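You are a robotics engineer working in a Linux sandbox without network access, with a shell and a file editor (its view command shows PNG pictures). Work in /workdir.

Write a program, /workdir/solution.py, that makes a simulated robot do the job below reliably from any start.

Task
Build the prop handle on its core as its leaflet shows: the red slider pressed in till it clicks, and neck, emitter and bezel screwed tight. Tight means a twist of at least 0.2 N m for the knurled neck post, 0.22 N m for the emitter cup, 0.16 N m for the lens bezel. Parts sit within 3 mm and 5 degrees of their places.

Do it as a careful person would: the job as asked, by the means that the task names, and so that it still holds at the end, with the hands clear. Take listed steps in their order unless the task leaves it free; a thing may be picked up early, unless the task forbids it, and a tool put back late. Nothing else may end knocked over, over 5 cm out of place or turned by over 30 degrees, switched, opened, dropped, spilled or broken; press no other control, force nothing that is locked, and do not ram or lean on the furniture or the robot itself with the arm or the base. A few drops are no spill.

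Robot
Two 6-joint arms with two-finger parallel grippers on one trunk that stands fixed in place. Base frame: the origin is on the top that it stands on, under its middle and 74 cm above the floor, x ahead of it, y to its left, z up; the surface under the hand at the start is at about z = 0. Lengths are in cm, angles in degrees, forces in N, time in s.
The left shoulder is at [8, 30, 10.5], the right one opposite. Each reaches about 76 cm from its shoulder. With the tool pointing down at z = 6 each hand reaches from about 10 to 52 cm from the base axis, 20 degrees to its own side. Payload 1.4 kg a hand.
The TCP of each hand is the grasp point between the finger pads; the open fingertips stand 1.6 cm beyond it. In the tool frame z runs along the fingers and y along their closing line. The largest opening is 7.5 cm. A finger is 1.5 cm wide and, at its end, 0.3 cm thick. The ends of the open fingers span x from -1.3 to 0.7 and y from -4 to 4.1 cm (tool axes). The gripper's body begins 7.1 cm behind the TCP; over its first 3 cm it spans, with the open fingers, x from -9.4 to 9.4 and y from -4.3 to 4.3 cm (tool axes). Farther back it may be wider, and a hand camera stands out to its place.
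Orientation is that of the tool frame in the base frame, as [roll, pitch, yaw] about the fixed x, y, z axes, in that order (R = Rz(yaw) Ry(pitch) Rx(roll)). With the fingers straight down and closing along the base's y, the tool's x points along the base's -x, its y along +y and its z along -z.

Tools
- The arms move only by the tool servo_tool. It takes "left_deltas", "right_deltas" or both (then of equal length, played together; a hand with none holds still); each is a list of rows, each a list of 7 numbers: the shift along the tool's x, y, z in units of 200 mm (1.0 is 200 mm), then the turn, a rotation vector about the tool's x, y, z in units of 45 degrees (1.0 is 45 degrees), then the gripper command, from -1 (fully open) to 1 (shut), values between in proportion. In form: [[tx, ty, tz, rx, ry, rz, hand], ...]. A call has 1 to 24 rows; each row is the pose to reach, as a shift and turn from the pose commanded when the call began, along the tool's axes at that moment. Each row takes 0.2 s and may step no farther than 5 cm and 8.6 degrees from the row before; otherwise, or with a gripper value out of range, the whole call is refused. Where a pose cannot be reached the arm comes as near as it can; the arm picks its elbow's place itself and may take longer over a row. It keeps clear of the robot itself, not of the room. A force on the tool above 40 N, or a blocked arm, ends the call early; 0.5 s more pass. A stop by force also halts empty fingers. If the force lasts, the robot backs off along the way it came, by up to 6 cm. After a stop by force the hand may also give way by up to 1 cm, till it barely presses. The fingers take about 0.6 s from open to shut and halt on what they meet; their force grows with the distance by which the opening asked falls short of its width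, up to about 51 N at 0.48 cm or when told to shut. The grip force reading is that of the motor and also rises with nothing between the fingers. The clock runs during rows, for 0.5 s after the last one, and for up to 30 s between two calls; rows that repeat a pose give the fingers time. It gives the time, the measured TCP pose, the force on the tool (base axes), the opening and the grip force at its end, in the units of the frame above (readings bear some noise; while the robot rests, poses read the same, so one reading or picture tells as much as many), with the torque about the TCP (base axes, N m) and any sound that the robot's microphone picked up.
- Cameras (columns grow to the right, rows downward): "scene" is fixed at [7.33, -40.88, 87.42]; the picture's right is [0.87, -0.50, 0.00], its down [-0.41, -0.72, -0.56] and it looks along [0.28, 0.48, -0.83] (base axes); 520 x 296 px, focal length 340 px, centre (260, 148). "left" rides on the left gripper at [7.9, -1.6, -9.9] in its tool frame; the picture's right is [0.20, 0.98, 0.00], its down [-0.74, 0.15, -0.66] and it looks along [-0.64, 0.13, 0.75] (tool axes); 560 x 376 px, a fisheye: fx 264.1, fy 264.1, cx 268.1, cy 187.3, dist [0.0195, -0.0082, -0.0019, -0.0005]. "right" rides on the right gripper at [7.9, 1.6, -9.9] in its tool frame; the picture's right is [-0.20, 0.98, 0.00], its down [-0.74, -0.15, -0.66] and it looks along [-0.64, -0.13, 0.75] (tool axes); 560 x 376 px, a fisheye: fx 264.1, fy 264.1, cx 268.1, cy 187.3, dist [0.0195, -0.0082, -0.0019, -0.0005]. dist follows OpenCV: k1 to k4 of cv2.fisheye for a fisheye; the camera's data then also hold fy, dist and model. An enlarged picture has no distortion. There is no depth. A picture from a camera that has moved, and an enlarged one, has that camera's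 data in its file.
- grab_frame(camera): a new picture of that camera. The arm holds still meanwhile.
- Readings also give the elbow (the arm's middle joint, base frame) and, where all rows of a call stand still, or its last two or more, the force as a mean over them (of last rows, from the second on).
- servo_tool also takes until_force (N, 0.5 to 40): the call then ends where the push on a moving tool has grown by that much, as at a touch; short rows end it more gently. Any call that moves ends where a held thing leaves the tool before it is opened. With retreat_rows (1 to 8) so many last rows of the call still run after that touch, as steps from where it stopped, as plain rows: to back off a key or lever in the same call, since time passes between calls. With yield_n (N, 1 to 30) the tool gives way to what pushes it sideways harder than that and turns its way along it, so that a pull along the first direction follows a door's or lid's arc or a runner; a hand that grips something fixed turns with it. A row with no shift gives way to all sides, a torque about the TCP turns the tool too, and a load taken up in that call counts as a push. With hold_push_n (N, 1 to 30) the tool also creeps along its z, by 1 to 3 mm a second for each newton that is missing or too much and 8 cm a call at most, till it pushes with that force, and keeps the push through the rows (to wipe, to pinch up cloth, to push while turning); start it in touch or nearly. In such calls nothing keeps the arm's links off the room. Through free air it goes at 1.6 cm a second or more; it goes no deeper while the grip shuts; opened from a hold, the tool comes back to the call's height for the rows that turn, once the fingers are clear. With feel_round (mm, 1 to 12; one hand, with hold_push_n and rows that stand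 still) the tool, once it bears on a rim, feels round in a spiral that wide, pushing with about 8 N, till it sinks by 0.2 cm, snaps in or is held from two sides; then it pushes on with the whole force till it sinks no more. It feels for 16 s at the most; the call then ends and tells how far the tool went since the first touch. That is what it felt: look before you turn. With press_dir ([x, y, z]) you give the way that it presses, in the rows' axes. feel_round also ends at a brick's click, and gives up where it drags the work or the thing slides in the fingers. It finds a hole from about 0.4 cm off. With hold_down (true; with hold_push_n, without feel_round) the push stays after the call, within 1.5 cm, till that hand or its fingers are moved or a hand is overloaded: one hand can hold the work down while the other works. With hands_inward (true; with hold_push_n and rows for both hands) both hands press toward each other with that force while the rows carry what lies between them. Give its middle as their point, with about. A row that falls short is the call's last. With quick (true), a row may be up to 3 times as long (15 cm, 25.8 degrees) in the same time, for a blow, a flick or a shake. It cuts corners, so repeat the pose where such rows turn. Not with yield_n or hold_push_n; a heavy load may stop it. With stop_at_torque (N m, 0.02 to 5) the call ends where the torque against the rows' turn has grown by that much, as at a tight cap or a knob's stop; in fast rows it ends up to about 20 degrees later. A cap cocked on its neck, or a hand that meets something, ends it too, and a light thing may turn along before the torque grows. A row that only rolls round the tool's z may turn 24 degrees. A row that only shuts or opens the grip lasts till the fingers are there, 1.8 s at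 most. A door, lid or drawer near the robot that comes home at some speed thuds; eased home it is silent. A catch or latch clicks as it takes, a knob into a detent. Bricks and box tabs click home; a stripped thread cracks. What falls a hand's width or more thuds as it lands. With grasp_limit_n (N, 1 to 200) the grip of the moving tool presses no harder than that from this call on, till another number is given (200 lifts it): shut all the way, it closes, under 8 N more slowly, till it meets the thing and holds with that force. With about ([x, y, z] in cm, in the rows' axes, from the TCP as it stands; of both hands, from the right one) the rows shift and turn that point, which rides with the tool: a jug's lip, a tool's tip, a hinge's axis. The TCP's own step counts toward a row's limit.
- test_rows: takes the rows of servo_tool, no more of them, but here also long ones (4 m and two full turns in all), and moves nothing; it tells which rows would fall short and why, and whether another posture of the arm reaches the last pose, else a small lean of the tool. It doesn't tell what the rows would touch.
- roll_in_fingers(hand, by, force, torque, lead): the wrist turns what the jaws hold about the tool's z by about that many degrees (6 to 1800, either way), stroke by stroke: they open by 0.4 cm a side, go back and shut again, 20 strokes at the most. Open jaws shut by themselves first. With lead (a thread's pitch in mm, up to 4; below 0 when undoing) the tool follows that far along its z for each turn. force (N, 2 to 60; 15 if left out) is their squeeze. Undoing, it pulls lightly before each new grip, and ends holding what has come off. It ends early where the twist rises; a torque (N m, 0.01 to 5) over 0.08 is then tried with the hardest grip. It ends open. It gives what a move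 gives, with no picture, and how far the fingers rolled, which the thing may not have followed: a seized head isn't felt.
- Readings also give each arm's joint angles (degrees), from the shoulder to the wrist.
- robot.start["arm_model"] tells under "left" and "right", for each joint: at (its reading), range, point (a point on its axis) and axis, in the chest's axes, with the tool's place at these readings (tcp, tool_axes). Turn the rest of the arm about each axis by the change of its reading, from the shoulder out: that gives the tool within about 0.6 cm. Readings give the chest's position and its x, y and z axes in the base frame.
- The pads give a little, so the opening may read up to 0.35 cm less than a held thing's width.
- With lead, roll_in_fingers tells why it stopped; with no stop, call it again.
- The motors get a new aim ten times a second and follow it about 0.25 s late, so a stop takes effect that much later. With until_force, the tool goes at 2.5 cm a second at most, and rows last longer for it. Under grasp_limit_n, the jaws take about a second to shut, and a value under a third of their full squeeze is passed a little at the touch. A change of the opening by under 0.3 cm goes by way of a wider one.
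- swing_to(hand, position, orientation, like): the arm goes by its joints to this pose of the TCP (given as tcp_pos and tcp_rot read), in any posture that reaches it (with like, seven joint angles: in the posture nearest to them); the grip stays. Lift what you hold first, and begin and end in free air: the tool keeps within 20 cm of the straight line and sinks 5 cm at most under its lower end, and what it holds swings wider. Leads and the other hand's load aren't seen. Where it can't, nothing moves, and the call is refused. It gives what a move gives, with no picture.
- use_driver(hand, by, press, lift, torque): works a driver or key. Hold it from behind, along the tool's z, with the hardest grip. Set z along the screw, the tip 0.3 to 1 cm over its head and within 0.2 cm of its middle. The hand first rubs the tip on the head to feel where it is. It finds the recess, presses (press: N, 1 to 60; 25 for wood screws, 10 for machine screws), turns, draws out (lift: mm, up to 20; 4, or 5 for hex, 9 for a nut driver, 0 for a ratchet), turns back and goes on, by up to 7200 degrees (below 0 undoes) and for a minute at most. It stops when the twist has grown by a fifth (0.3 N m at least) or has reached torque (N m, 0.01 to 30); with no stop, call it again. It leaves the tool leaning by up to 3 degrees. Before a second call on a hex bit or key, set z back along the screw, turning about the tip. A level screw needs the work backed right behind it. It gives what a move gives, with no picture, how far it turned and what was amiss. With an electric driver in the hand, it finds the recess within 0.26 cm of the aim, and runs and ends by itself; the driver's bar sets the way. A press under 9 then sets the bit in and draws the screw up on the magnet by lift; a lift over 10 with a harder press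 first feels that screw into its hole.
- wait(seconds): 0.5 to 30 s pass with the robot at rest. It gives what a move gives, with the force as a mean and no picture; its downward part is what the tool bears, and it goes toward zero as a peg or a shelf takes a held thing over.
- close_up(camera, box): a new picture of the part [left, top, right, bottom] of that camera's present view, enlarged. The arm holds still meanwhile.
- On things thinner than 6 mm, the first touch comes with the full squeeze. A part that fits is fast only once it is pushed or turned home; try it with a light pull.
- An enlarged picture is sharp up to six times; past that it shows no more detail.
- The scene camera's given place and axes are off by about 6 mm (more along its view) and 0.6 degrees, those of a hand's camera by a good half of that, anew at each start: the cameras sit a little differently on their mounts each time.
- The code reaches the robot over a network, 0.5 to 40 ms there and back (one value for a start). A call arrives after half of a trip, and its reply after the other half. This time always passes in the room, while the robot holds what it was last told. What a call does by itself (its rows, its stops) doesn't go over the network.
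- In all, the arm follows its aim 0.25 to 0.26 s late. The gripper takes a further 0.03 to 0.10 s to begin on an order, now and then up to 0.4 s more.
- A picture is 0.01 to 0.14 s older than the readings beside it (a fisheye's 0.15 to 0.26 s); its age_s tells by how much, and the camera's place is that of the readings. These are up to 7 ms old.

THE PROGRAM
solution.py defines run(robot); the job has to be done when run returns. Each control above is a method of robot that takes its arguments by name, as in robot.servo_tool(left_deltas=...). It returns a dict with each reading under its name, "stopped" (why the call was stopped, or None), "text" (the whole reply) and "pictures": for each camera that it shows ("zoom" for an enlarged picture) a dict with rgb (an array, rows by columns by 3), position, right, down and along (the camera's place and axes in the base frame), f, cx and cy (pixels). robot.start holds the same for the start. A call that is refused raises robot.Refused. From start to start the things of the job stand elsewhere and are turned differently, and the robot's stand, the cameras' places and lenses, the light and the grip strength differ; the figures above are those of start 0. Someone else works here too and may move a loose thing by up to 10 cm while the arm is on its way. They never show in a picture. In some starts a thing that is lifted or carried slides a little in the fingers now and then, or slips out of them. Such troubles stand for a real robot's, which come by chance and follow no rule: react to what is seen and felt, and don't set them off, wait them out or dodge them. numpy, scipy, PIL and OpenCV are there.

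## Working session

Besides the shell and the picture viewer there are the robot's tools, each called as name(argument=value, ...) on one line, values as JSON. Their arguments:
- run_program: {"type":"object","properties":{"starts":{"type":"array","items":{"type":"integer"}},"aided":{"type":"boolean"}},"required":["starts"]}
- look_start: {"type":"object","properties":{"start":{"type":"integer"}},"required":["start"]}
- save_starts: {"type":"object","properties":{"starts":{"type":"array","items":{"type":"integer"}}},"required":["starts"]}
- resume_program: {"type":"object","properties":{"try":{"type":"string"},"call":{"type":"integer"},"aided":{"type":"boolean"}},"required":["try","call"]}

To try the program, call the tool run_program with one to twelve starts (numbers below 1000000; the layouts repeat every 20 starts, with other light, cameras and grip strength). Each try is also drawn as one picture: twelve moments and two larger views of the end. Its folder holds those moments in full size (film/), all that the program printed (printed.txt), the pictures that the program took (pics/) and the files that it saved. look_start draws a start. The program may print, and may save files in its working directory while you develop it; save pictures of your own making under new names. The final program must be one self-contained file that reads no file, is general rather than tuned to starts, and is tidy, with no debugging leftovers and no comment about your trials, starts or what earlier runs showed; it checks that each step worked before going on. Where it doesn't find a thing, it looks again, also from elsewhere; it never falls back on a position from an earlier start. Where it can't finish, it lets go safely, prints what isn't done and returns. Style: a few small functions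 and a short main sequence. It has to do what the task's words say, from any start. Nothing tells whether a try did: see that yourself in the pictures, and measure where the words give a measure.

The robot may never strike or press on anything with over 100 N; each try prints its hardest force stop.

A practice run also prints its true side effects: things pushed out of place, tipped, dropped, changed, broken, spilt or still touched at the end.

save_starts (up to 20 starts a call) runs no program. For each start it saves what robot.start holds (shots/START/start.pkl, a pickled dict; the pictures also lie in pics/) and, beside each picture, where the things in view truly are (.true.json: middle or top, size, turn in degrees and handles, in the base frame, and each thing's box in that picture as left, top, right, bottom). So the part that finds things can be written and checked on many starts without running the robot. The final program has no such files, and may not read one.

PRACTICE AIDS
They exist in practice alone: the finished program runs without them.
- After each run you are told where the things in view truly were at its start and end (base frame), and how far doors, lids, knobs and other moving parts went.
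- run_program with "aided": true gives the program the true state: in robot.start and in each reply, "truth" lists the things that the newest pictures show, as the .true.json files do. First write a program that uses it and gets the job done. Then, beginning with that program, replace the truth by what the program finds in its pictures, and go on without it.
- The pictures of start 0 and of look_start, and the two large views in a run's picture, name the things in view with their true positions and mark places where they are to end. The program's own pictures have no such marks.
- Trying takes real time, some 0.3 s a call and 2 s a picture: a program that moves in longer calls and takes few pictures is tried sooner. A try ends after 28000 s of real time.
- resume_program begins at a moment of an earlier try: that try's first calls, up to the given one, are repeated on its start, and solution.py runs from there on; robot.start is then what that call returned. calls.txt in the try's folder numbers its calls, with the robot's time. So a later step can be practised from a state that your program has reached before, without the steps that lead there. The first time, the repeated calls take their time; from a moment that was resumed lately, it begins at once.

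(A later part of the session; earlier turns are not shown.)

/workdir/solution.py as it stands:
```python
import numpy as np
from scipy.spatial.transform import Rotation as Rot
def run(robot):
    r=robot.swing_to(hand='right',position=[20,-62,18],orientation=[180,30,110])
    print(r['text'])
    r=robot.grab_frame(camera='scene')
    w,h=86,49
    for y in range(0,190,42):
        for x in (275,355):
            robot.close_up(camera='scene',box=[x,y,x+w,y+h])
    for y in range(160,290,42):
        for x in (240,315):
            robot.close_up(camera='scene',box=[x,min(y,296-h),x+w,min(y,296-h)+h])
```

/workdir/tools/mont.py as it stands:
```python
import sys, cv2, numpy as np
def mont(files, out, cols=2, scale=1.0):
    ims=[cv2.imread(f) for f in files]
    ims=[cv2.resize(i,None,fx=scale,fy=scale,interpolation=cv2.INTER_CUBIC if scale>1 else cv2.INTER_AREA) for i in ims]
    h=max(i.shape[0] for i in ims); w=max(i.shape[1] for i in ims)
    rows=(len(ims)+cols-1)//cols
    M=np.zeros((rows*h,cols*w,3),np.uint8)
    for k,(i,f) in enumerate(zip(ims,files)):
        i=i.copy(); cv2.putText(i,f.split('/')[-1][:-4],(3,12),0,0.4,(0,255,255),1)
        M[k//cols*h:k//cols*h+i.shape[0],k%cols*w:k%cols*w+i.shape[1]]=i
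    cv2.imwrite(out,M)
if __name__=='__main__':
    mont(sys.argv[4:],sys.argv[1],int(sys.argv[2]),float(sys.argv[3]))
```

```bash
cd /workdir; cat > tools/base0.py <<'EOF'
import numpy as np, pickle, time
from scipy.spatial.transform import Rotation as Rot
np.set_printoptions(precision=2,suppress=True,linewidth=200)
def orient(psi,th):
    return Rot.from_euler('ZY',[psi,-th],degrees=True).as_matrix()@np.diag([-1.,1,-1])
LO=np.array([-148,-88,2,-88,2,-118.]); HI=np.array([173,118,175,88,178,118.])
def Ry(a): c,s=np.cos(a),np.sin(a); return np.array([[c,0,s],[0,1,0],[-s,0,c]])
def Rz(a): c,s=np.cos(a),np.sin(a); return np.array([[c,-s,0],[s,c,0],[0,0,1]])
def Rx(a): c,s=np.cos(a),np.sin(a); return np.array([[1,0,0],[0,c,-s],[0,s,c]])
T0=np.array([[0,0,1.],[0,1,0],[-1,0,0]])
def fk(q,side,full=False):
    a=np.radians(q); m=-side
    R1=Rz(m*a[0]); p1=np.array([6,30*side,10.5]); p2=p1+R1@[2,0,0]
    R2=R1@Ry(a[1]); p3=p2+R2@[0,0,26.4]
    R3=R2@Ry(a[2]-np.pi/2); p4=p3+R3@[24.5,0,6]
    R4=R3@Ry(a[3]); p5=p4+R4@[7.39,0,0]
    R5=R4@Rz(side*(a[4]-np.pi/2)); R6=R5@Rx(m*a[5]); R=R6@T0
    p=p5+R@[4.4,0,16.64]
    if full: return p,R,np.array([p1,p2,p3,p4,p5,p5]),np.array([m*R1[:,2],R1[:,1],R1[:,1],R1[:,1],side*R4[:,2],m*R5[:,0]])
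    return p,R
def ik(p,R,side):
    m=-side
    w=p-R@[4.4,0,16.64]-[6,30*side,10.5]
    az=np.arctan2(w[1],w[0]); R1=Rz(az); w=R1.T@w-[2,0,0]; Rl=R1.T@R; z=Rl[:,2]
    pit=np.arctan2(-z[2],z[0])
    if pit<-np.pi/2: pit+=2*np.pi
    s5=np.arcsin(np.clip(z[1],-1,1))
    X=(Ry(pit)@Rz(s5)).T@Rl@T0.T
    q6=np.arctan2(X[2,1],X[1,1])
    w=w-Ry(pit)@[7.39,0,0]
    d=np.hypot(w[0],w[2]); L1=26.4; L2=np.hypot(24.5,6); b=np.arctan2(6,24.5)
    c=(d*d-L1*L1-L2*L2)/(2*L1*L2)
    if abs(c)>1: return None
    e=np.arccos(c)
    q2=np.arctan2(w[0],w[2])-np.arctan2(L2*np.sin(e),L1+L2*np.cos(e))
    q3=e+b
    q4=pit-q2-(q3-np.pi/2)
    return np.degrees([m*az,q2,q3,q4,np.pi/2+side*s5,m*q6])
LOG=[]
class Arm:
    def __init__(s,robot,name):
        s.robot=robot; s.name=name; s.side=1 if name=='left' else -1; s.grip=-1
        s.read(robot.start); s.cp,s.cR=s.p.copy(),s.R.copy()
    def read(s,r):
        s.r=r; s.p=np.array(r[s.name+'_tcp_pos']); s.R=Rot.from_euler('xyz',r[s.name+'_tcp_rot'],degrees=True).as_matrix()
        s.F=np.array(r[s.name+'_contact_force']); s.M=np.array(r[s.name+'_moment']); s.gap=r[s.name+'_finger_gap']
        s.q=ik(s.p,s.R,s.side)
    def rows(s,poses,**kw):
        rows=[[*(s.cR.T@(p-s.cp)/20),*(Rot.from_matrix(s.cR.T@R).as_rotvec(degrees=True)/45),s.grip] for p,R in poses]
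        rows=[[float(v) for v in r] for r in rows]
        r=s.robot.servo_tool(**{s.name+'_deltas':rows},**kw); s.read(r)
        s.cp,s.cR=poses[-1]
        if r['stopped']: print('STOP',r['stopped']); s.cp,s.cR=s.p.copy(),s.R.copy()
        LOG.append(dict(arm=s.name,cp=s.cp,cR=s.cR,r={k:v for k,v in r.items() if k!='pictures'}))
        return r
    def go(s,p,R,step=3.,turn=6.,hold=0,joint=False,**kw):
        p=np.array(p,float); rv=Rot.from_matrix(s.cR.T@R).as_rotvec()
        n=int(max(1,np.ceil(np.linalg.norm(p-s.cp)/step),np.ceil(np.degrees(np.linalg.norm(rv))/turn)))
        poses=[(s.cp+(p-s.cp)*t,s.cR@Rot.from_rotvec(rv*t).as_matrix()) for t in np.arange(1,n+1)/n]+[(p,R)]*hold
        for i in range(0,len(poses),24):
            r=s.rows(poses[i:i+24],**kw)
            if r['stopped']: break
        return r
    def show(s,tag=''):
        qc=ik(s.cp,s.cR,s.side)
        print(tag,'t',s.r['time'],'p',s.p,'err',s.p-s.cp,'dq',s.q-qc,'F',s.F,'M',s.M)
def save():
    pickle.dump(LOG,open('log.pkl','wb'))
EOF
cat tools/base0.py > solution.py; cat >> solution.py <<'EOF'
def run(robot):
    L=Arm(robot,'left'); Rr=Arm(robot,'right')
    t=time.time()
    r=L.go([30,30,16],orient(-10,25)); L.show(); print(r.keys(), r['text'], time.time()-t)
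    for p,psi,th in [([30,25,12],-15,10),([30,25,12],-15,30),([30,25,12],-15,45),([36,22,12],-15,45),([36,32,14],0,45),([33,10,22],-35,45),([33,10,22],-70,45),([33,10,22],0,45),([30,10,12],-35,55)]:
        if p==[30,10,12]: L.go([28,12,22],orient(psi,th))
        t=time.time(); r=L.go(p,orient(psi,th)); L.show(); t1=time.time()
        r=robot.wait(seconds=1); L.read(r); L.show('  ')
        r=robot.grab_frame(camera='left'); print(t1-t,time.time()-t1)
        LOG.append(dict(pic=r['pictures']['left']))
    for box in ([200,0,370,114],[200,80,370,194],[130,0,410,188]):
        robot.close_up(camera='left',box=box)
    L.go([28,14,18],orient(-35,45)); L.show()
    p=L.cp.copy(); R=L.cR.copy()
    for ax in range(3):
      for d in [.1,.2,.3,.4,.6,.8,1,.9,.8,.6,.4,.2,0]:
        L.go(p+d*np.eye(3)[ax],R); L.show(f'{ax} {d}')
    save()
EOF
```

```text
(no output)
```

run_program(starts=[0])

```text
start 0: the program ran to its end; ended at 60 s after 72 calls; force stops 0; side effects: none; picture: runs/006_start0/film.png
truly, at the start (base frame, cm): belt ring middle [34.3, 14.1, 2.3], turned -90.0 degrees; ribbed collar middle [42.1, 30.0, 2.5], turned -90.0 degrees; leather grip ring middle [26.5, 22.5, 2.8], turned -90.0 degrees; brass spacer middle [34.3, 37.5, 2.3], turned -90.0 degrees; leather grip ring middle [42.1, 15.0, 2.8], turned -90.0 degrees; brass spacer middle [26.5, 30.0, 2.3], turned -90.0 degrees; leather grip ring middle [34.3, 22.5, 2.8], turned -90.0 degrees; brass spacer middle [26.5, 15.0, 2.3], turned -90.0 degrees; leather grip ring middle [42.1, 22.5, 2.8], turned -90.0 degrees; switch housing middle [33.6, 30.0, 4.1], turned -90.0 degrees; copper ring middle [26.5, -22.6, 2.4], turned -90.0 degrees; small cooling fin middle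 [26.5, -7.0, 2.5], turned -90.0 degrees; medium cooling fin middle [42.1, -22.6, 2.5], turned -90.0 degrees; large cooling fin middle [34.3, -7.0, 2.5], turned -90.0 degrees; lamp module middle [51.5, -21.6, 2.4], turned 124.0 degrees; green lens middle [46.7, 0.0, 2.2], turned 127.0 degrees
truly, at the end (base frame, cm): belt ring middle [34.3, 14.1, 2.3], turned -90.0 degrees; ribbed collar middle [42.1, 30.0, 2.5], turned -90.0 degrees; leather grip ring middle [26.5, 22.5, 2.8], turned -90.0 degrees; leather grip ring middle [42.1, 15.0, 2.8], turned -90.0 degrees; brass spacer middle [26.5, 30.0, 2.3], turned -90.0 degrees; leather grip ring middle [34.3, 22.5, 2.8], turned -90.0 degrees; brass spacer middle [26.5, 15.0, 2.3], turned -90.0 degrees; leather grip ring middle [42.1, 22.5, 2.8], turned -90.0 degrees; copper ring middle [26.5, -22.6, 2.4], turned -90.0 degrees; small cooling fin middle [26.5, -7.0, 2.5], turned -90.0 degrees; medium cooling fin middle [42.1, -22.6, 2.5], turned -90.0 degrees; large cooling fin middle [34.3, -7.0, 2.5], turned -90.0 degrees; lamp module middle [51.5, -21.6, 2.4], turned 124.0 degrees; green lens middle [46.7, 0.0, 2.2], turned 127.0 degrees; switch slider middle [42.1, -7.0, 3.0], turned -90.0 degrees; knurled neck post middle [34.3, -14.8, 4.9], turned -90.0 degrees
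 [27.98 14.85 18.02] err [-0.02  0.05  0.02] dq [-0.09 -0.   -0.1   0.2  -0.07 -0.07] F [-0.1 -0.2 -0.8] M [ 0.   -0.01  0.  ]
1 0.6 t 48.3 p [27.95 14.68 17.91] err [-0.05  0.08 -0.09] dq [-0.26 -0.06  0.12  0.14 -0.35 -0.25] F [ 0.   0.8 -0.2] M [0.01 0.03 0.02]
1 0.4 t 49.0 p [28.   14.47 17.98] err [ 0.    0.07 -0.02] dq [-0.36  0.08 -0.1   0.22 -0.46 -0.26] F [-0.3  0.5  0.2] M [-0.01  0.   -0.03]
1 0.2 t 49.7 p [27.99 14.26 17.98] err [-0.01  0.06 -0.02] dq [-0.36  0.07 -0.1   0.22 -0.53 -0.33] F [-0.9  0.6  0. ] M [-0.01  0.05  0.01]
1 0 t 50.4 p [27.98 14.07 18.01] err [-0.02  0.07  0.01] dq [-0.28  0.05 -0.16  0.3  -0.37 -0.26] F [-0.1  0.2 -0.1] M [ 0.05  0.05 -0.05]
2 0.1 t 51.1 p [27.98 14.02 18.04] err [-0.02  0.02 -0.06] dq [-0.2   0.09 -0.01  0.12 -0.39 -0.28] F [-0.2  0.3 -0.4] M [ 0.    0.03 -0.03]
2 0.2 t 51.8 p [28.   14.01 18.24] err [0.   0.01 0.04] dq [-0.16  0.   -0.09  0.09 -0.28 -0.18] F [-0.2  1.   0. ] M [-0.03 -0.01 -0.01]
2 0.3 t 52.5 p [28.   14.01 18.24] err [ 0.    0.01 -0.06] dq [-0.16 -0.04  0.16 -0.12 -0.28 -0.18] F [-0.2 -0.3  0. ] M [-0.01  0.   -0.02]
2 0.4 t 53.2 p [27.99 13.98 18.36] err [-0.01 -0.02 -0.04] dq [-0.07 -0.1   0.2  -0.2  -0.22 -0.12] F [ 0.5  1.  -0.4] M [-0.02 -0.04 -0.03]
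2 0.6 t 53.9 p [28.   13.93 18.54] err [ 0.   -0.07 -0.06] dq [-0.01 -0.03  0.21 -0.28 -0.24 -0.15] F [0.  0.5 0. ] M [-0.02  0.    0.01]
2 0.8 t 54.6 p [28.09 13.96 18.76] err [ 0.09 -0.04 -0.04] dq [-0.15  0.1   0.1  -0.31 -0.21 -0.11] F [ 0.3  1.2 -0.5] M [0.03 0.04 0.01]
2 1 t 55.3 p [28.05 13.9  18.96] err [ 0.05 -0.1  -0.04] dq [ 0.02  0.11  0.1  -0.31 -0.15 -0.06] F [-1.3  0.7 -1. ] M [-0.03 -0.04 -0.02]
2 0.9 t 56.0 p [28.05 13.89 18.96] err [ 0.05 -0.11  0.06] dq [ 0.05  0.17 -0.16 -0.11 -0.14 -0.04] F [-0.6  0.1 -0.9] M [0.01 0.   0.  ]
2 0.8 t 56.7 p [28.04 13.95 18.84] err [ 0.04 -0.05  0.04] dq [-0.04  0.25 -0.26  0.11 -0.13 -0.03] F [-0.1  0.1  0.5] M [ 0.02  0.03 -0.02]
2 0.6 t 57.4 p [27.98 13.97 18.59] err [-0.02 -0.03 -0.01] dq [-0.03  0.27 -0.27  0.3  -0.2  -0.09] F [ 1.1 -0.1  1.1] M [ 0.   -0.01 -0.05]
2 0.4 t 58.1 p [27.92 13.98 18.46] err [-0.08 -0.02  0.06] dq [ 0.05  0.18 -0.39  0.51 -0.14 -0.03] F [-0.3  0.2  1. ] M [ 0.    0.01 -0.01]
2 0.2 t 58.8 p [27.94 14.07 18.24] err [-0.06  0.07  0.04] dq [-0.11 -0.   -0.2   0.4  -0.11 -0.  ] F [ 0.1 -0.7 -0.2] M [ 0.03  0.02 -0.03]
2 0 t 59.5 p [27.92 14.08 18.02] err [-0.08  0.08  0.02] dq [-0.15  0.02 -0.22  0.5  -0.21 -0.1 ] F [0.9 0.  0.9] M [ 0.03 -0.02  0.  ]
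```

```bash
cd /workdir; d=$(ls -d runs/* | tail -1); cat $d/printed.txt; ls $d $d/pics
```

```text
 t 1.5 p [29.98 30.05 15.98] err [-0.02  0.05 -0.02] dq [-0.11  0.04 -0.01  0.06  0.01 -0.02] F [1.7 0.4 0.5] M [ 0.02 -0.01 -0.03]
dict_keys(['stopped', 'text', 'time', 'left_tcp_pos', 'left_tcp_rot', 'left_contact_force', 'left_moment', 'left_finger_gap', 'left_finger_force', 'left_joint angles', 'left_elbow', 'right_tcp_pos', 'right_tcp_rot', 'right_contact_force', 'right_moment', 'right_finger_gap', 'right_finger_force', 'right_joint angles', 'right_elbow', "left joints allow a turn about the tool's z of", 'chest position', 'chest axes', 'pictures']) time: 1.5
left_tcp_pos: [29.98, 30.05, 15.98]
left_tcp_rot: [180.0, 24.9, 170.1]
left_contact_force: [1.7, 0.4, 0.5]
left_moment: [0.02, -0.01, -0.03]
left_finger_gap: 7.5
left_finger_force: 0.0
left_joint angles: [-1.5, -19.7, 0.0, 113.7, 61.6, 85.3, -10.4]
left_elbow: [-0.79, 29.62, 35.26]
right_tcp_pos: [39.87, -29.78, 13.08]
right_tcp_rot: [179.9, 0.2, 179.9]
right_contact_force: [0.5, 0.7, -0.6]
right_moment: [-0.04, 0.02, -0.02]
right_finger_gap: 7.49
right_finger_force: 0.1
right_joint angles: [0.2, 24.9, 0.0, 72.8, 82.1, 89.9, 0.3]
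right_elbow: [19.01, -29.91, 34.49]
left joints allow a turn about the tool's z of: [110.0, -140.0]
chest position: [-0.01, -0.01, 10.49]
chest axes: [[1.0, 0.0, 0.0], [0.0, 1.0, 0.0], [0.0, 0.0, 1.0]] 0.9519338607788086
 t 2.6 p [30.06 24.91 12.18] err [ 0.06 -0.09  0.18] dq [ 0.04 -0.2  -0.23  0.04 -0.25 -0.16] F [ 1.3 -0.1  0.9] M [-0.03  0.01 -0.03]
   t 4.1 p [30.06 24.94 12.16] err [ 0.06 -0.06  0.16] dq [-0.03 -0.21 -0.18  0.   -0.26 -0.22] F [-0.2  0.4 -0.1] M [0.01 0.   0.04]
0.7637326717376709 1.6508946418762207
 t 5.5 p [30.01 25.06 12.05] err [0.01 0.06 0.05] dq [-0.13 -0.   -0.11  0.11  0.04  0.06] F [0.2 0.  0.6] M [ 0.03  0.02 -0.01]
   t 7.0 p [30.03 25.03 12.05] err [0.03 0.03 0.05] dq [-0.06  0.05 -0.14  0.09  0.07  0.13] F [ 0.7 -0.4 -0.5] M [-0.01  0.01  0.01]
0.7968826293945312 1.7136592864990234
 t 8.1 p [29.99 25.01 12.04] err [-0.01  0.01  0.04] dq [ 0.08 -0.04 -0.08  0.1   0.15  0.05] F [0.7 0.  1. ] M [-0.01  0.02  0.04]
   t 9.6 p [29.98 25.   12.02] err [-0.02  0.    0.02] dq [ 0.07 -0.06 -0.02  0.07  0.12  0.12] F [1.  0.2 0.3] M [ 0.   -0.03 -0.03]
0.7057666778564453 1.600623369216919
 t 10.7 p [35.91 21.92 12.  ] err [-0.09 -0.08  0.  ] dq [ 0.14 -0.08 -0.01  0.19 -0.11 -0.11] F [-1.   0.5 -0.6] M [-0.01  0.   -0.05]
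   t 12.2 p [35.96 21.93 12.04] err [-0.04 -0.07  0.04] dq [ 0.12 -0.06 -0.05  0.12 -0.06 -0.06] F [-0.5  0.   0.4] M [ 0.01 -0.01  0.01]
0.7742621898651123 1.6502885818481445
 t 13.5 p [36.05 31.93 14.09] err [ 0.05 -0.07  0.09] dq [ 0.17  0.1  -0.26  0.15  0.17  0.47] F [-1.2 -0.3 -2.2] M [ 0.02 -0.01  0.02]
   t 15.0 p [36.05 31.92 14.1 ] err [ 0.05 -0.08  0.1 ] dq [ 0.19  0.1  -0.28  0.17  0.19  0.49] F [ 0.2 -0.1  0.1] M [ 0.02  0.01 -0.01]
0.6980493068695068 1.7824363708496094
 t 17.1 p [32.82 10.1  22.15] err [-0.18  0.1   0.15] dq [-0.07 -0.27 -0.21  0.58 -0.21  0.1 ] F [-0.2  1.2 -0.9] M [-0.06 -0.03 -0.02]
   t 18.6 p [32.82 10.08 22.16] err [-0.18  0.08  0.16] dq [-0.03 -0.32 -0.14  0.46 -0.18  0.12] F [-1.2 -0.4 -1.3] M [-0.01  0.01 -0.01]
1.2079510688781738 1.5118660926818848
 t 20.3 p [33.01 10.13 22.08] err [0.01 0.13 0.08] dq [-0.12 -0.24  0.05  0.    0.25  0.29] F [-1.   0.5 -0.4] M [ 0.02 -0.03  0.03]
   t 21.8 p [33.02 10.13 22.08] err [0.02 0.13 0.08] dq [-0.13 -0.22  0.03  0.    0.24  0.28] F [-1.5  0.5 -0.7] M [-0.01 -0.02 -0.02]
0.8630638122558594 1.5109121799468994
 t 24.8 p [33.   10.04 21.99] err [ 0.    0.04 -0.01] dq [-0.2  -0.32  0.36 -0.41 -0.41 -0.4 ] F [0.  0.1 0.4] M [-0.04  0.   -0.05]
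   t 26.2 p [33.01 10.03 21.99] err [ 0.01  0.03 -0.01] dq [-0.21 -0.29  0.34 -0.41 -0.41 -0.41] F [ 0.2  0.5 -0.9] M [ 0.    0.01 -0.02]
1.7249853610992432 1.7678399085998535
 t 29.5 p [30.07 10.14 12.08] err [0.07 0.14 0.08] dq [-0.48 -0.16 -0.1   0.23 -0.38  0.01] F [-1.  -0.1  1.1] M [-0.02 -0.04  0.05]
   t 31.0 p [30.07 10.15 12.06] err [0.07 0.15 0.06] dq [-0.51 -0.1  -0.15  0.32 -0.42  0.  ] F [ 0.5 -0.8  1. ] M [ 0.   -0.03  0.01]
0.7873187065124512 1.682713270187378
 t 32.1 p [27.92 13.97 18.05] err [-0.08 -0.03  0.05] dq [ 0.31  0.01 -0.18  0.27  0.36  0.37] F [-0.3  0.7 -1.1] M [-0.04 -0.03 -0.02]
0 0.1 t 32.8 p [28.   13.95 18.01] err [-0.1  -0.05  0.01] dq [ 0.35  0.07 -0.17  0.3   0.36  0.47] F [ 0.4 -0.6 -0.1] M [0. 0. 0.]
0 0.2 t 33.5 p [28.18 14.02 17.98] err [-0.02  0.02 -0.02] dq [ 0.12  0.11 -0.12  0.21  0.29  0.3 ] F [ 0.4  0.  -0.1] M [ 0.01  0.03 -0.01]
0 0.3 t 34.2 p [28.18 14.02 17.98] err [-0.12  0.02 -0.02] dq [ 0.3  -0.07 -0.03  0.31  0.42  0.43] F [-0.1  0.1  0.1] M [ 0.04  0.03 -0.01]
0 0.4 t 34.9 p [28.35 14.03 17.98] err [-0.05  0.03 -0.02] dq [ 0.02  0.04 -0.08  0.25  0.05  0.16] F [ 1.2 -0.2  1.1] M [0.01 0.02 0.02]
0 0.6 t 35.6 p [28.5  13.97 17.95] err [-0.1  -0.03 -0.05] dq [ 0.25  0.01 -0.    0.19  0.22  0.32] F [ 0.  -0.7  0.4] M [0.   0.   0.02]
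0 0.8 t 36.4 p [28.7  14.03 17.99] err [-0.1   0.03 -0.01] dq [ 0.15 -0.05 -0.07  0.31  0.21  0.32] F [-0.3  0.6 -0.7] M [ 0.   -0.01 -0.01]
0 1 t 37.0 p [28.95 13.96 18.04] err [-0.05 -0.04  0.04] dq [ 0.23  0.06 -0.18  0.22  0.27  0.37] F [-0.3 -0.6 -1. ] M [-0.01 -0.02 -0.01]
0 0.9 t 37.8 p [28.88 13.97 18.1 ] err [-0.02 -0.03  0.1 ] dq [ 0.11  0.04 -0.25  0.21  0.12  0.22] F [-0.2 -0.4  0.2] M [-0.02  0.02  0.01]
0 0.8 t 38.5 p [28.88 13.96 18.09] err [ 0.08 -0.04  0.09] dq [-0.04  0.24 -0.32  0.09  0.02  0.12] F [ 0.3 -0.1 -0.3] M [ 0.02 -0.01  0.01]
0 0.6 t 39.1 p [28.7  13.99 18.08] err [ 0.1  -0.01  0.08] dq [-0.19  0.23 -0.29  0.06 -0.16 -0.06] F [0.2 0.  0.8] M [-0.02 -0.01  0.01]
0 0.4 t 39.9 p [28.5  13.92 18.11] err [ 0.1  -0.08  0.11] dq [-0.11  0.24 -0.31 -0.03 -0.25 -0.15] F [1.1 0.2 2.2] M [ 0.    0.02 -0.02]
0 0.2 t 40.6 p [28.32 13.96 18.02] err [ 0.12 -0.04  0.02] dq [-0.34  0.19 -0.08 -0.22 -0.51 -0.31] F [ 0.3 -0.4  1. ] M [-0.01 -0.01 -0.02]
0 0 t 41.3 p [28.07 14.02 18.07] err [0.07 0.02 0.07] dq [-0.31  0.04 -0.12 -0.02 -0.39 -0.29] F [ 0.   1.2 -1.8] M [-0.03 -0.02 -0.04]
1 0.1 t 42.0 p [28.04 14.07 18.08] err [ 0.04 -0.03  0.08] dq [-0.22  0.14 -0.25  0.1  -0.43 -0.23] F [-0.9  0.2  0. ] M [ 0.   -0.03  0.01]
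1 0.2 t 42.7 p [28.01 14.21 18.  ] err [0.01 0.01 0.  ] dq [-0.18  0.   -0.   -0.01 -0.25 -0.05] F [-0.2 -1.6  0.4] M [-0.01  0.   -0.01]
1 0.3 t 43.4 p [27.99 14.3  18.05] err [-0.01  0.    0.05] dq [-0.07 -0.09 -0.02  0.01 -0.11  0.09] F [-0.6 -0.9  0.8] M [-0.02 -0.03 -0.01]
1 0.4 t 44.1 p [28.05 14.39 18.01] err [ 0.05 -0.01  0.01] dq [-0.06  0.11 -0.07 -0.04 -0.    0.1 ] F [0.4 0.  0.9] M [-0.01  0.   -0.03]
1 0.6 t 44.8 p [28.07 14.58 18.05] err [ 0.07 -0.02  0.05] dq [-0.02  0.18 -0.2   0.02  0.1   0.2 ] F [ 0.4 -0.7  0.3] M [ 0.   -0.02  0.02]
1 0.8 t 45.5 p [28.04 14.77 17.98] err [ 0.04 -0.03 -0.02] dq [ 0.06  0.1   0.   -0.11  0.15  0.25] F [-0.2 -0.6  0.3] M [-0.01  0.    0.06]
1 1 t 46.2 p [27.99 14.98 18.03] err [-0.01 -0.02  0.03] dq [ 0.07 -0.07  0.02 -0.05  0.09  0.19] F [ 0.   0.2 -0.9] M [ 0.01 -0.02  0.01]
1 0.9 t 46.9 p [27.99 14.92 18.04] err [-0.01  0.02  0.04] dq [ 0.01 -0.03 -0.08  0.11  0.08  0.08] F [-0.1  0.7 -0.2] M [0.01 0.01 0.04]
1 0.8 t 47.6 p [27.98 14.85 18.02] err [-0.02  0.05  0.02] dq [-0.09 -0.   -0.1   0.2  -0.07 -0.07] F [-0.1 -0.2 -0.8] M [ 0.   -0.01  0.  ]
1 0.6 t 48.3 p [27.95 14.68 17.91] err [-0.05  0.08 -0.09] dq [-0.26 -0.06  0.12  0.14 -0.35 -0.25] F [ 0.   0.8 -0.2] M [0.01 0.03 0.02]
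1 0.4 t 49.0 p [28.   14.47 17.98] err [ 0.    0.07 -0.02] dq [-0.36  0.08 -0.1   0.22 -0.46 -0.26] F [-0.3  0.5  0.2] M [-0.01  0.   -0.03]
1 0.2 t 49.7 p [27.99 14.26 17.98] err [-0.01  0.06 -0.02] dq [-0.36  0.07 -0.1   0.22 -0.53 -0.33] F [-0.9  0.6  0. ] M [-0.01  0.05  0.01]
1 0 t 50.4 p [27.98 14.07 18.01] err [-0.02  0.07  0.01] dq [-0.28  0.05 -0.16  0.3  -0.37 -0.26] F [-0.1  0.2 -0.1] M [ 0.05  0.05 -0.05]
2 0.1 t 51.1 p [27.98 14.02 18.04] err [-0.02  0.02 -0.06] dq [-0.2   0.09 -0.01  0.12 -0.39 -0.28] F [-0.2  0.3 -0.4] M [ 0.    0.03 -0.03]
2 0.2 t 51.8 p [28.   14.01 18.24] err [0.   0.01 0.04] dq [-0.16  0.   -0.09  0.09 -0.28 -0.18] F [-0.2  1.   0. ] M [-0.03 -0.01 -0.01]
2 0.3 t 52.5 p [28.   14.01 18.24] err [ 0.    0.01 -0.06] dq [-0.16 -0.04  0.16 -0.12 -0.28 -0.18] F [-0.2 -0.3  0. ] M [-0.01  0.   -0.02]
2 0.4 t 53.2 p [27.99 13.98 18.36] err [-0.01 -0.02 -0.04] dq [-0.07 -0.1   0.2  -0.2  -0.22 -0.12] F [ 0.5  1.  -0.4] M [-0.02 -0.04 -0.03]
2 0.6 t 53.9 p [28.   13.93 18.54] err [ 0.   -0.07 -0.06] dq [-0.01 -0.03  0.21 -0.28 -0.24 -0.15] F [0.  0.5 0. ] M [-0.02  0.    0.01]
2 0.8 t 54.6 p [28.09 13.96 18.76] err [ 0.09 -0.04 -0.04] dq [-0.15  0.1   0.1  -0.31 -0.21 -0.11] F [ 0.3  1.2 -0.5] M [0.03 0.04 0.01]
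2 1 t 55.3 p [28.05 13.9  18.96] err [ 0.05 -0.1  -0.04] dq [ 0.02  0.11  0.1  -0.31 -0.15 -0.06] F [-1.3  0.7 -1. ] M [-0.03 -0.04 -0.02]
2 0.9 t 56.0 p [28.05 13.89 18.96] err [ 0.05 -0.11  0.06] dq [ 0.05  0.17 -0.16 -0.11 -0.14 -0.04] F [-0.6  0.1 -0.9] M [0.01 0.   0.  ]
2 0.8 t 56.7 p [28.04 13.95 18.84] err [ 0.04 -0.05  0.04] dq [-0.04  0.25 -0.26  0.11 -0.13 -0.03] F [-0.1  0.1  0.5] M [ 0.02  0.03 -0.02]
2 0.6 t 57.4 p [27.98 13.97 18.59] err [-0.02 -0.03 -0.01] dq [-0.03  0.27 -0.27  0.3  -0.2  -0.09] F [ 1.1 -0.1  1.1] M [ 0.   -0.01 -0.05]
2 0.4 t 58.1 p [27.92 13.98 18.46] err [-0.08 -0.02  0.06] dq [ 0.05  0.18 -0.39  0.51 -0.14 -0.03] F [-0.3  0.2  1. ] M [ 0.    0.01 -0.01]
2 0.2 t 58.8 p [27.94 14.07 18.24] err [-0.06  0.07  0.04] dq [-0.11 -0.   -0.2   0.4  -0.11 -0.  ] F [ 0.1 -0.7 -0.2] M [ 0.03  0.02 -0.03]
2 0 t 59.5 p [27.92 14.08 18.02] err [-0.08  0.08  0.02] dq [-0.15  0.02 -0.22  0.5  -0.21 -0.1 ] F [0.9 0.  0.9] M [ 0.03 -0.02  0.  ]
runs/006_start0:
calls.txt
film
film.png
log.pkl
pics
printed.txt
solution.py

runs/006_start0/pics:
000_left.json
000_left.png
000_right.json
000_right.png
000_scene.json
000_scene.png
004_left.json
004_left.png
008_left.json
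008_left.png
011_left.json
011_left.png
015_left.json
015_left.png
018_left.json
018_left.png
022_left.json
022_left.png
025_left.json
025_left.png
029_left.json
029_left.png
034_left.json
034_left.png
035_zoom.json
035_zoom.png
036_zoom.json
036_zoom.png
037_zoom.json
037_zoom.png
```

```bash
cd /workdir; python3 tools/mont.py v/a.png 3 1.1 runs/006_start0/pics/0{04,08,11,15,18,22,25,29,34}_left.png runs/006_start0/pics/03[567]_zoom.png
```

```text
(no output)
```

View /workdir/v/a.png

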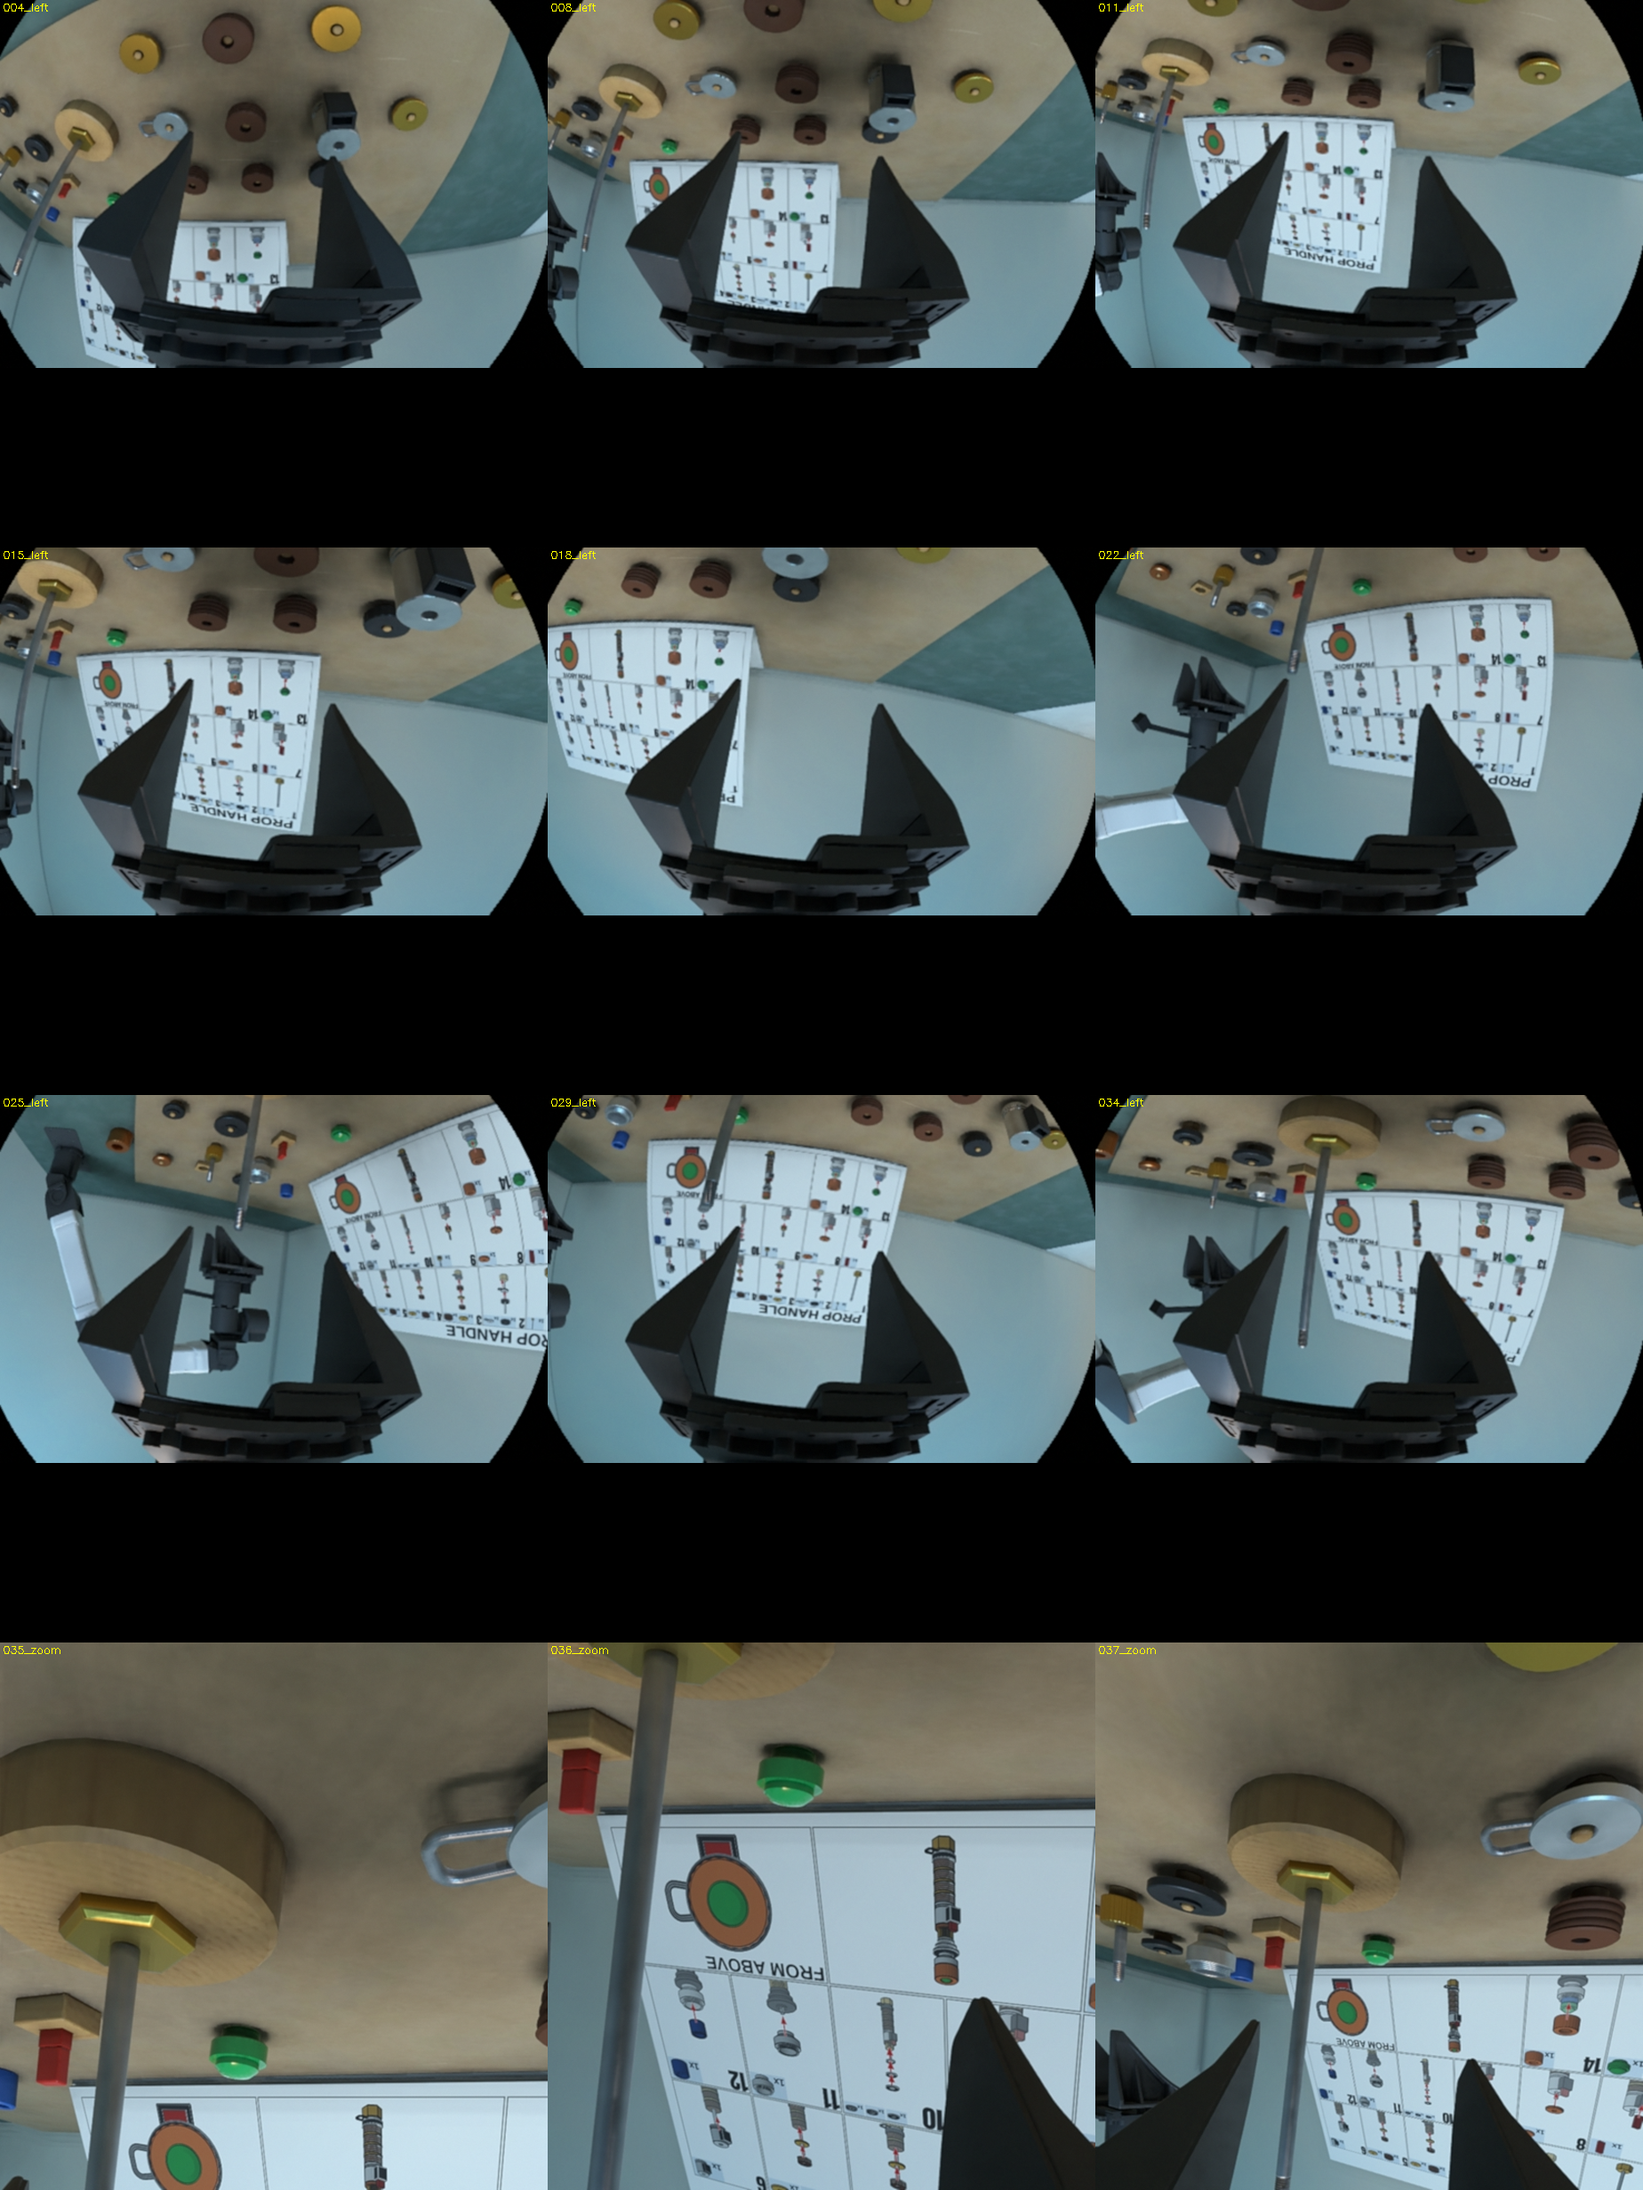

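```bash
cd /workdir; cat >> tools/base0.py <<'EOF'
class Cam:
    def __init__(s,pic):
        s.rgb=pic.get('rgb'); s.pos=np.array(pic['position'],float)
        s.R=Rot.from_matrix(np.array([pic['right'],pic['down'],pic['along']]).T).as_matrix()
        s.f=pic['f']; s.c=np.array([pic['cx'],pic['cy']]); s.k=pic.get('dist')
    def project(s,P):
        v=(np.asarray(P,float)-s.pos)@s.R
        if s.k is None: return v[...,:2]/v[...,2:]*s.f+s.c
        r=np.linalg.norm(v[...,:2],axis=-1,keepdims=True)+1e-12; t=np.arctan2(r,v[...,2:])
        return v[...,:2]/r*t*(1+s.k[0]*t**2+s.k[1]*t**4+s.k[2]*t**6+s.k[3]*t**8)*s.f+s.c
def pic(robot,cam,tag=''):
    r=robot.grab_frame(camera=cam); LOG.append(dict(tag=tag,cam=cam,pic=r['pictures'][cam],r={k:v for k,v in r.items() if k!='pictures'})); return r['pictures'][cam]
def zoom(robot,cam,full,P,half,tag=''):
    c=Cam(full); u=c.project(P); h=half*c.f/np.linalg.norm(np.array(P)-c.pos); H,W=full['rgb'].shape[:2]
    u=np.clip(u,h,[W-h,H-h])
    r=robot.close_up(camera=cam,box=[int(u[0]-h),int(u[1]-h),int(u[0]+h),int(u[1]+h)])
    LOG.append(dict(tag=tag,cam=cam,pic=r['pictures']['zoom'],r={k:v for k,v in r.items() if k!='pictures'})); return r['pictures']['zoom']
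def campose(arm,eye,psi,th):
    R=orient(psi,th); return np.array(eye)-R@[7.9,-1.6*arm.side,-9.9],R
EOF
cat tools/base0.py > solution.py; cat >> solution.py <<'EOF'
def run(robot):
    L=Arm(robot,'left'); R=Arm(robot,'right')
    L.go([30,30,16],orient(-10,25))
    L.go([27,24,9],orient(-10,50)); f=pic(robot,'left','Lside')
    for n,P in dict(leather=[26.5,22.5,2.8],brass=[26.5,30,2.3],housing=[34.3,30,4],belt=[34.3,14.5,2.3]).items(): zoom(robot,'left',f,P,3.8,n)
    L.go([38,33,16],orient(-10,25)); L.go([38,36,10],orient(-40,35)); f=pic(robot,'left','Lside2')
    for n,P in dict(collar=[42.1,30,2.5],housing=[34.3,30,4]).items(): zoom(robot,'left',f,P,3.8,n)
    L.go([38,33,16],orient(-10,25)); L.go([36,28,12],orient(-10,0)); f=pic(robot,'left','Ltop')
    for n,P in dict(housing=[34.3,30,4],leather=[34.3,22.5,2.8],belt=[34.3,14.5,2.3]).items(): zoom(robot,'left',f,P,3.8,n)
    L.go([30,14,20],orient(-35,45)); L.go([30,10,18],orient(-40,50)); f=pic(robot,'left','rod')
    zoom(robot,'left',f,[34.3,4,18],3,'tip')
    L.go([30,10,11],orient(-40,55)); f=pic(robot,'left','rod')
    zoom(robot,'left',f,[34.3,4,3],5.5,'holder')
    L.go([30,14,20],orient(-35,45)); L.go([30,30,16],orient(-10,25))
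    R.go([32,-26,16],orient(20,25)); f=pic(robot,'right','R0')
    R.go([33,-20,12],orient(30,0)); f=pic(robot,'right','Rtop')
    parts=dict(small=[26.5,-7,2.5],large=[34.3,-7,2.5],slider=[42.1,-7,3],neck=[34.3,-14.8,4.9],cup=[42.1,-14.8,3.6],copper=[26.5,-22.6,2.4],medium=[42.1,-22.6,2.5],lamp=[51.5,-21.6,2.4],lens=[46.7,0,2.2],bezel=[19.5,-19.5,2])
    for n in ('neck','large'): zoom(robot,'right',f,parts[n],4,n)
    R.go([33,-22,15],orient(30,25)); R.go([38,-22,9.5],orient(40,52)); f=pic(robot,'right','Rside')
    for n in ('neck','cup','slider','large','medium','lamp','lens'): zoom(robot,'right',f,parts[n],4,n)
    R.go([38,-22,15],orient(30,25)); R.go([44,-14,10],orient(30,0)); f=pic(robot,'right','Rtop2')
    for n in ('cup','slider'): zoom(robot,'right',f,parts[n],3.5,n)
    R.go([33,-22,15],orient(30,15)); R.go([22,-20,9],orient(30,0)); f=pic(robot,'right','Rtop3')
    for n in ('bezel','copper'): zoom(robot,'right',f,parts[n],4.5,n)
    R.go([24,-20,13],orient(30,25));
    f=pic(robot,'right','R4')
    f=pic(robot,'scene','S')
    save()
EOF
```

```text
(no output)
```

run_program(starts=[0])

```text
start 0: the program ran to its end; ended at 32 s after 56 calls; force stops 0; side effects: none; picture: runs/007_start0/film.png
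truly, at the start (base frame, cm): belt ring middle [34.3, 14.1, 2.3], turned -90.0 degrees; ribbed collar middle [42.1, 30.0, 2.5], turned -90.0 degrees; leather grip ring middle [26.5, 22.5, 2.8], turned -90.0 degrees; brass spacer middle [34.3, 37.5, 2.3], turned -90.0 degrees; leather grip ring middle [42.1, 15.0, 2.8], turned -90.0 degrees; brass spacer middle [26.5, 30.0, 2.3], turned -90.0 degrees; leather grip ring middle [34.3, 22.5, 2.8], turned -90.0 degrees; brass spacer middle [26.5, 15.0, 2.3], turned -90.0 degrees; leather grip ring middle [42.1, 22.5, 2.8], turned -90.0 degrees; switch housing middle [33.6, 30.0, 4.1], turned -90.0 degrees; copper ring middle [26.5, -22.6, 2.4], turned -90.0 degrees; small cooling fin middle [26.5, -7.0, 2.5], turned -90.0 degrees; medium cooling fin middle [42.1, -22.6, 2.5], turned -90.0 degrees; large cooling fin middle [34.3, -7.0, 2.5], turned -90.0 degrees; lamp module middle [51.5, -21.6, 2.4], turned 124.0 degrees; green lens middle [46.7, 0.0, 2.2], turned 127.0 degrees
truly, at the end (base frame, cm): belt ring middle [34.3, 14.1, 2.3], turned -90.0 degrees; ribbed collar middle [42.1, 30.0, 2.5], turned -90.0 degrees; leather grip ring middle [26.5, 22.5, 2.8], turned -90.0 degrees; brass spacer middle [34.3, 37.5, 2.3], turned -90.0 degrees; leather grip ring middle [42.1, 15.0, 2.8], turned -90.0 degrees; brass spacer middle [26.5, 30.0, 2.3], turned -90.0 degrees; leather grip ring middle [34.3, 22.5, 2.8], turned -90.0 degrees; brass spacer middle [26.5, 15.0, 2.3], turned -90.0 degrees; leather grip ring middle [42.1, 22.5, 2.8], turned -90.0 degrees; switch housing middle [33.6, 30.0, 4.1], turned -90.0 degrees; copper ring middle [26.5, -22.6, 2.4], turned -90.0 degrees; small cooling fin middle [26.5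, -7.0, 2.5], turned -90.0 degrees; medium cooling fin middle [42.1, -22.6, 2.5], turned -90.0 degrees; large cooling fin middle [34.3, -7.0, 2.5], turned -90.0 degrees; lamp module middle [51.5, -21.6, 2.4], turned 124.0 degrees; green lens middle [46.7, 0.0, 2.2], turned 127.0 degrees
```

```bash
cd /workdir; cat > tools/showlog.py <<'EOF'
import sys,pickle,cv2,numpy as np,glob
def load(d=None):
    d=d or sorted(glob.glob('/workdir/runs/*'))[-1]
    return pickle.load(open(d+'/log.pkl','rb'))
def sheet(items,out,cols=4,size=480,flip=True):
    rows=(len(items)+cols-1)//cols; M=np.zeros((rows*size,cols*size,3),np.uint8)
    for k,(t,im) in enumerate(items):
        s=size/max(im.shape[:2]); im=cv2.resize(im,None,fx=s,fy=s,interpolation=cv2.INTER_AREA if s<1 else cv2.INTER_CUBIC)
        if flip: im=im[::-1,::-1]
        im=np.ascontiguousarray(im[...,::-1]); cv2.putText(im,t,(3,14),0,0.5,(0,255,255),1)
        M[k//cols*size:k//cols*size+im.shape[0],k%cols*size:k%cols*size+im.shape[1]]=im
    cv2.imwrite(out,M)
EOF
python3 - <<'EOF'
import sys; sys.path.insert(0,'tools')
from showlog import *
L=[e for e in load() if 'pic' in e]
it=[(f"{i} {e['tag']}",e['pic']['rgb']) for i,e in enumerate(L)]
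sheet(it[:16],'v/a.png'); sheet(it[16:36],'v/b.png',5,390)
EOF
```

```text
(no output)
```

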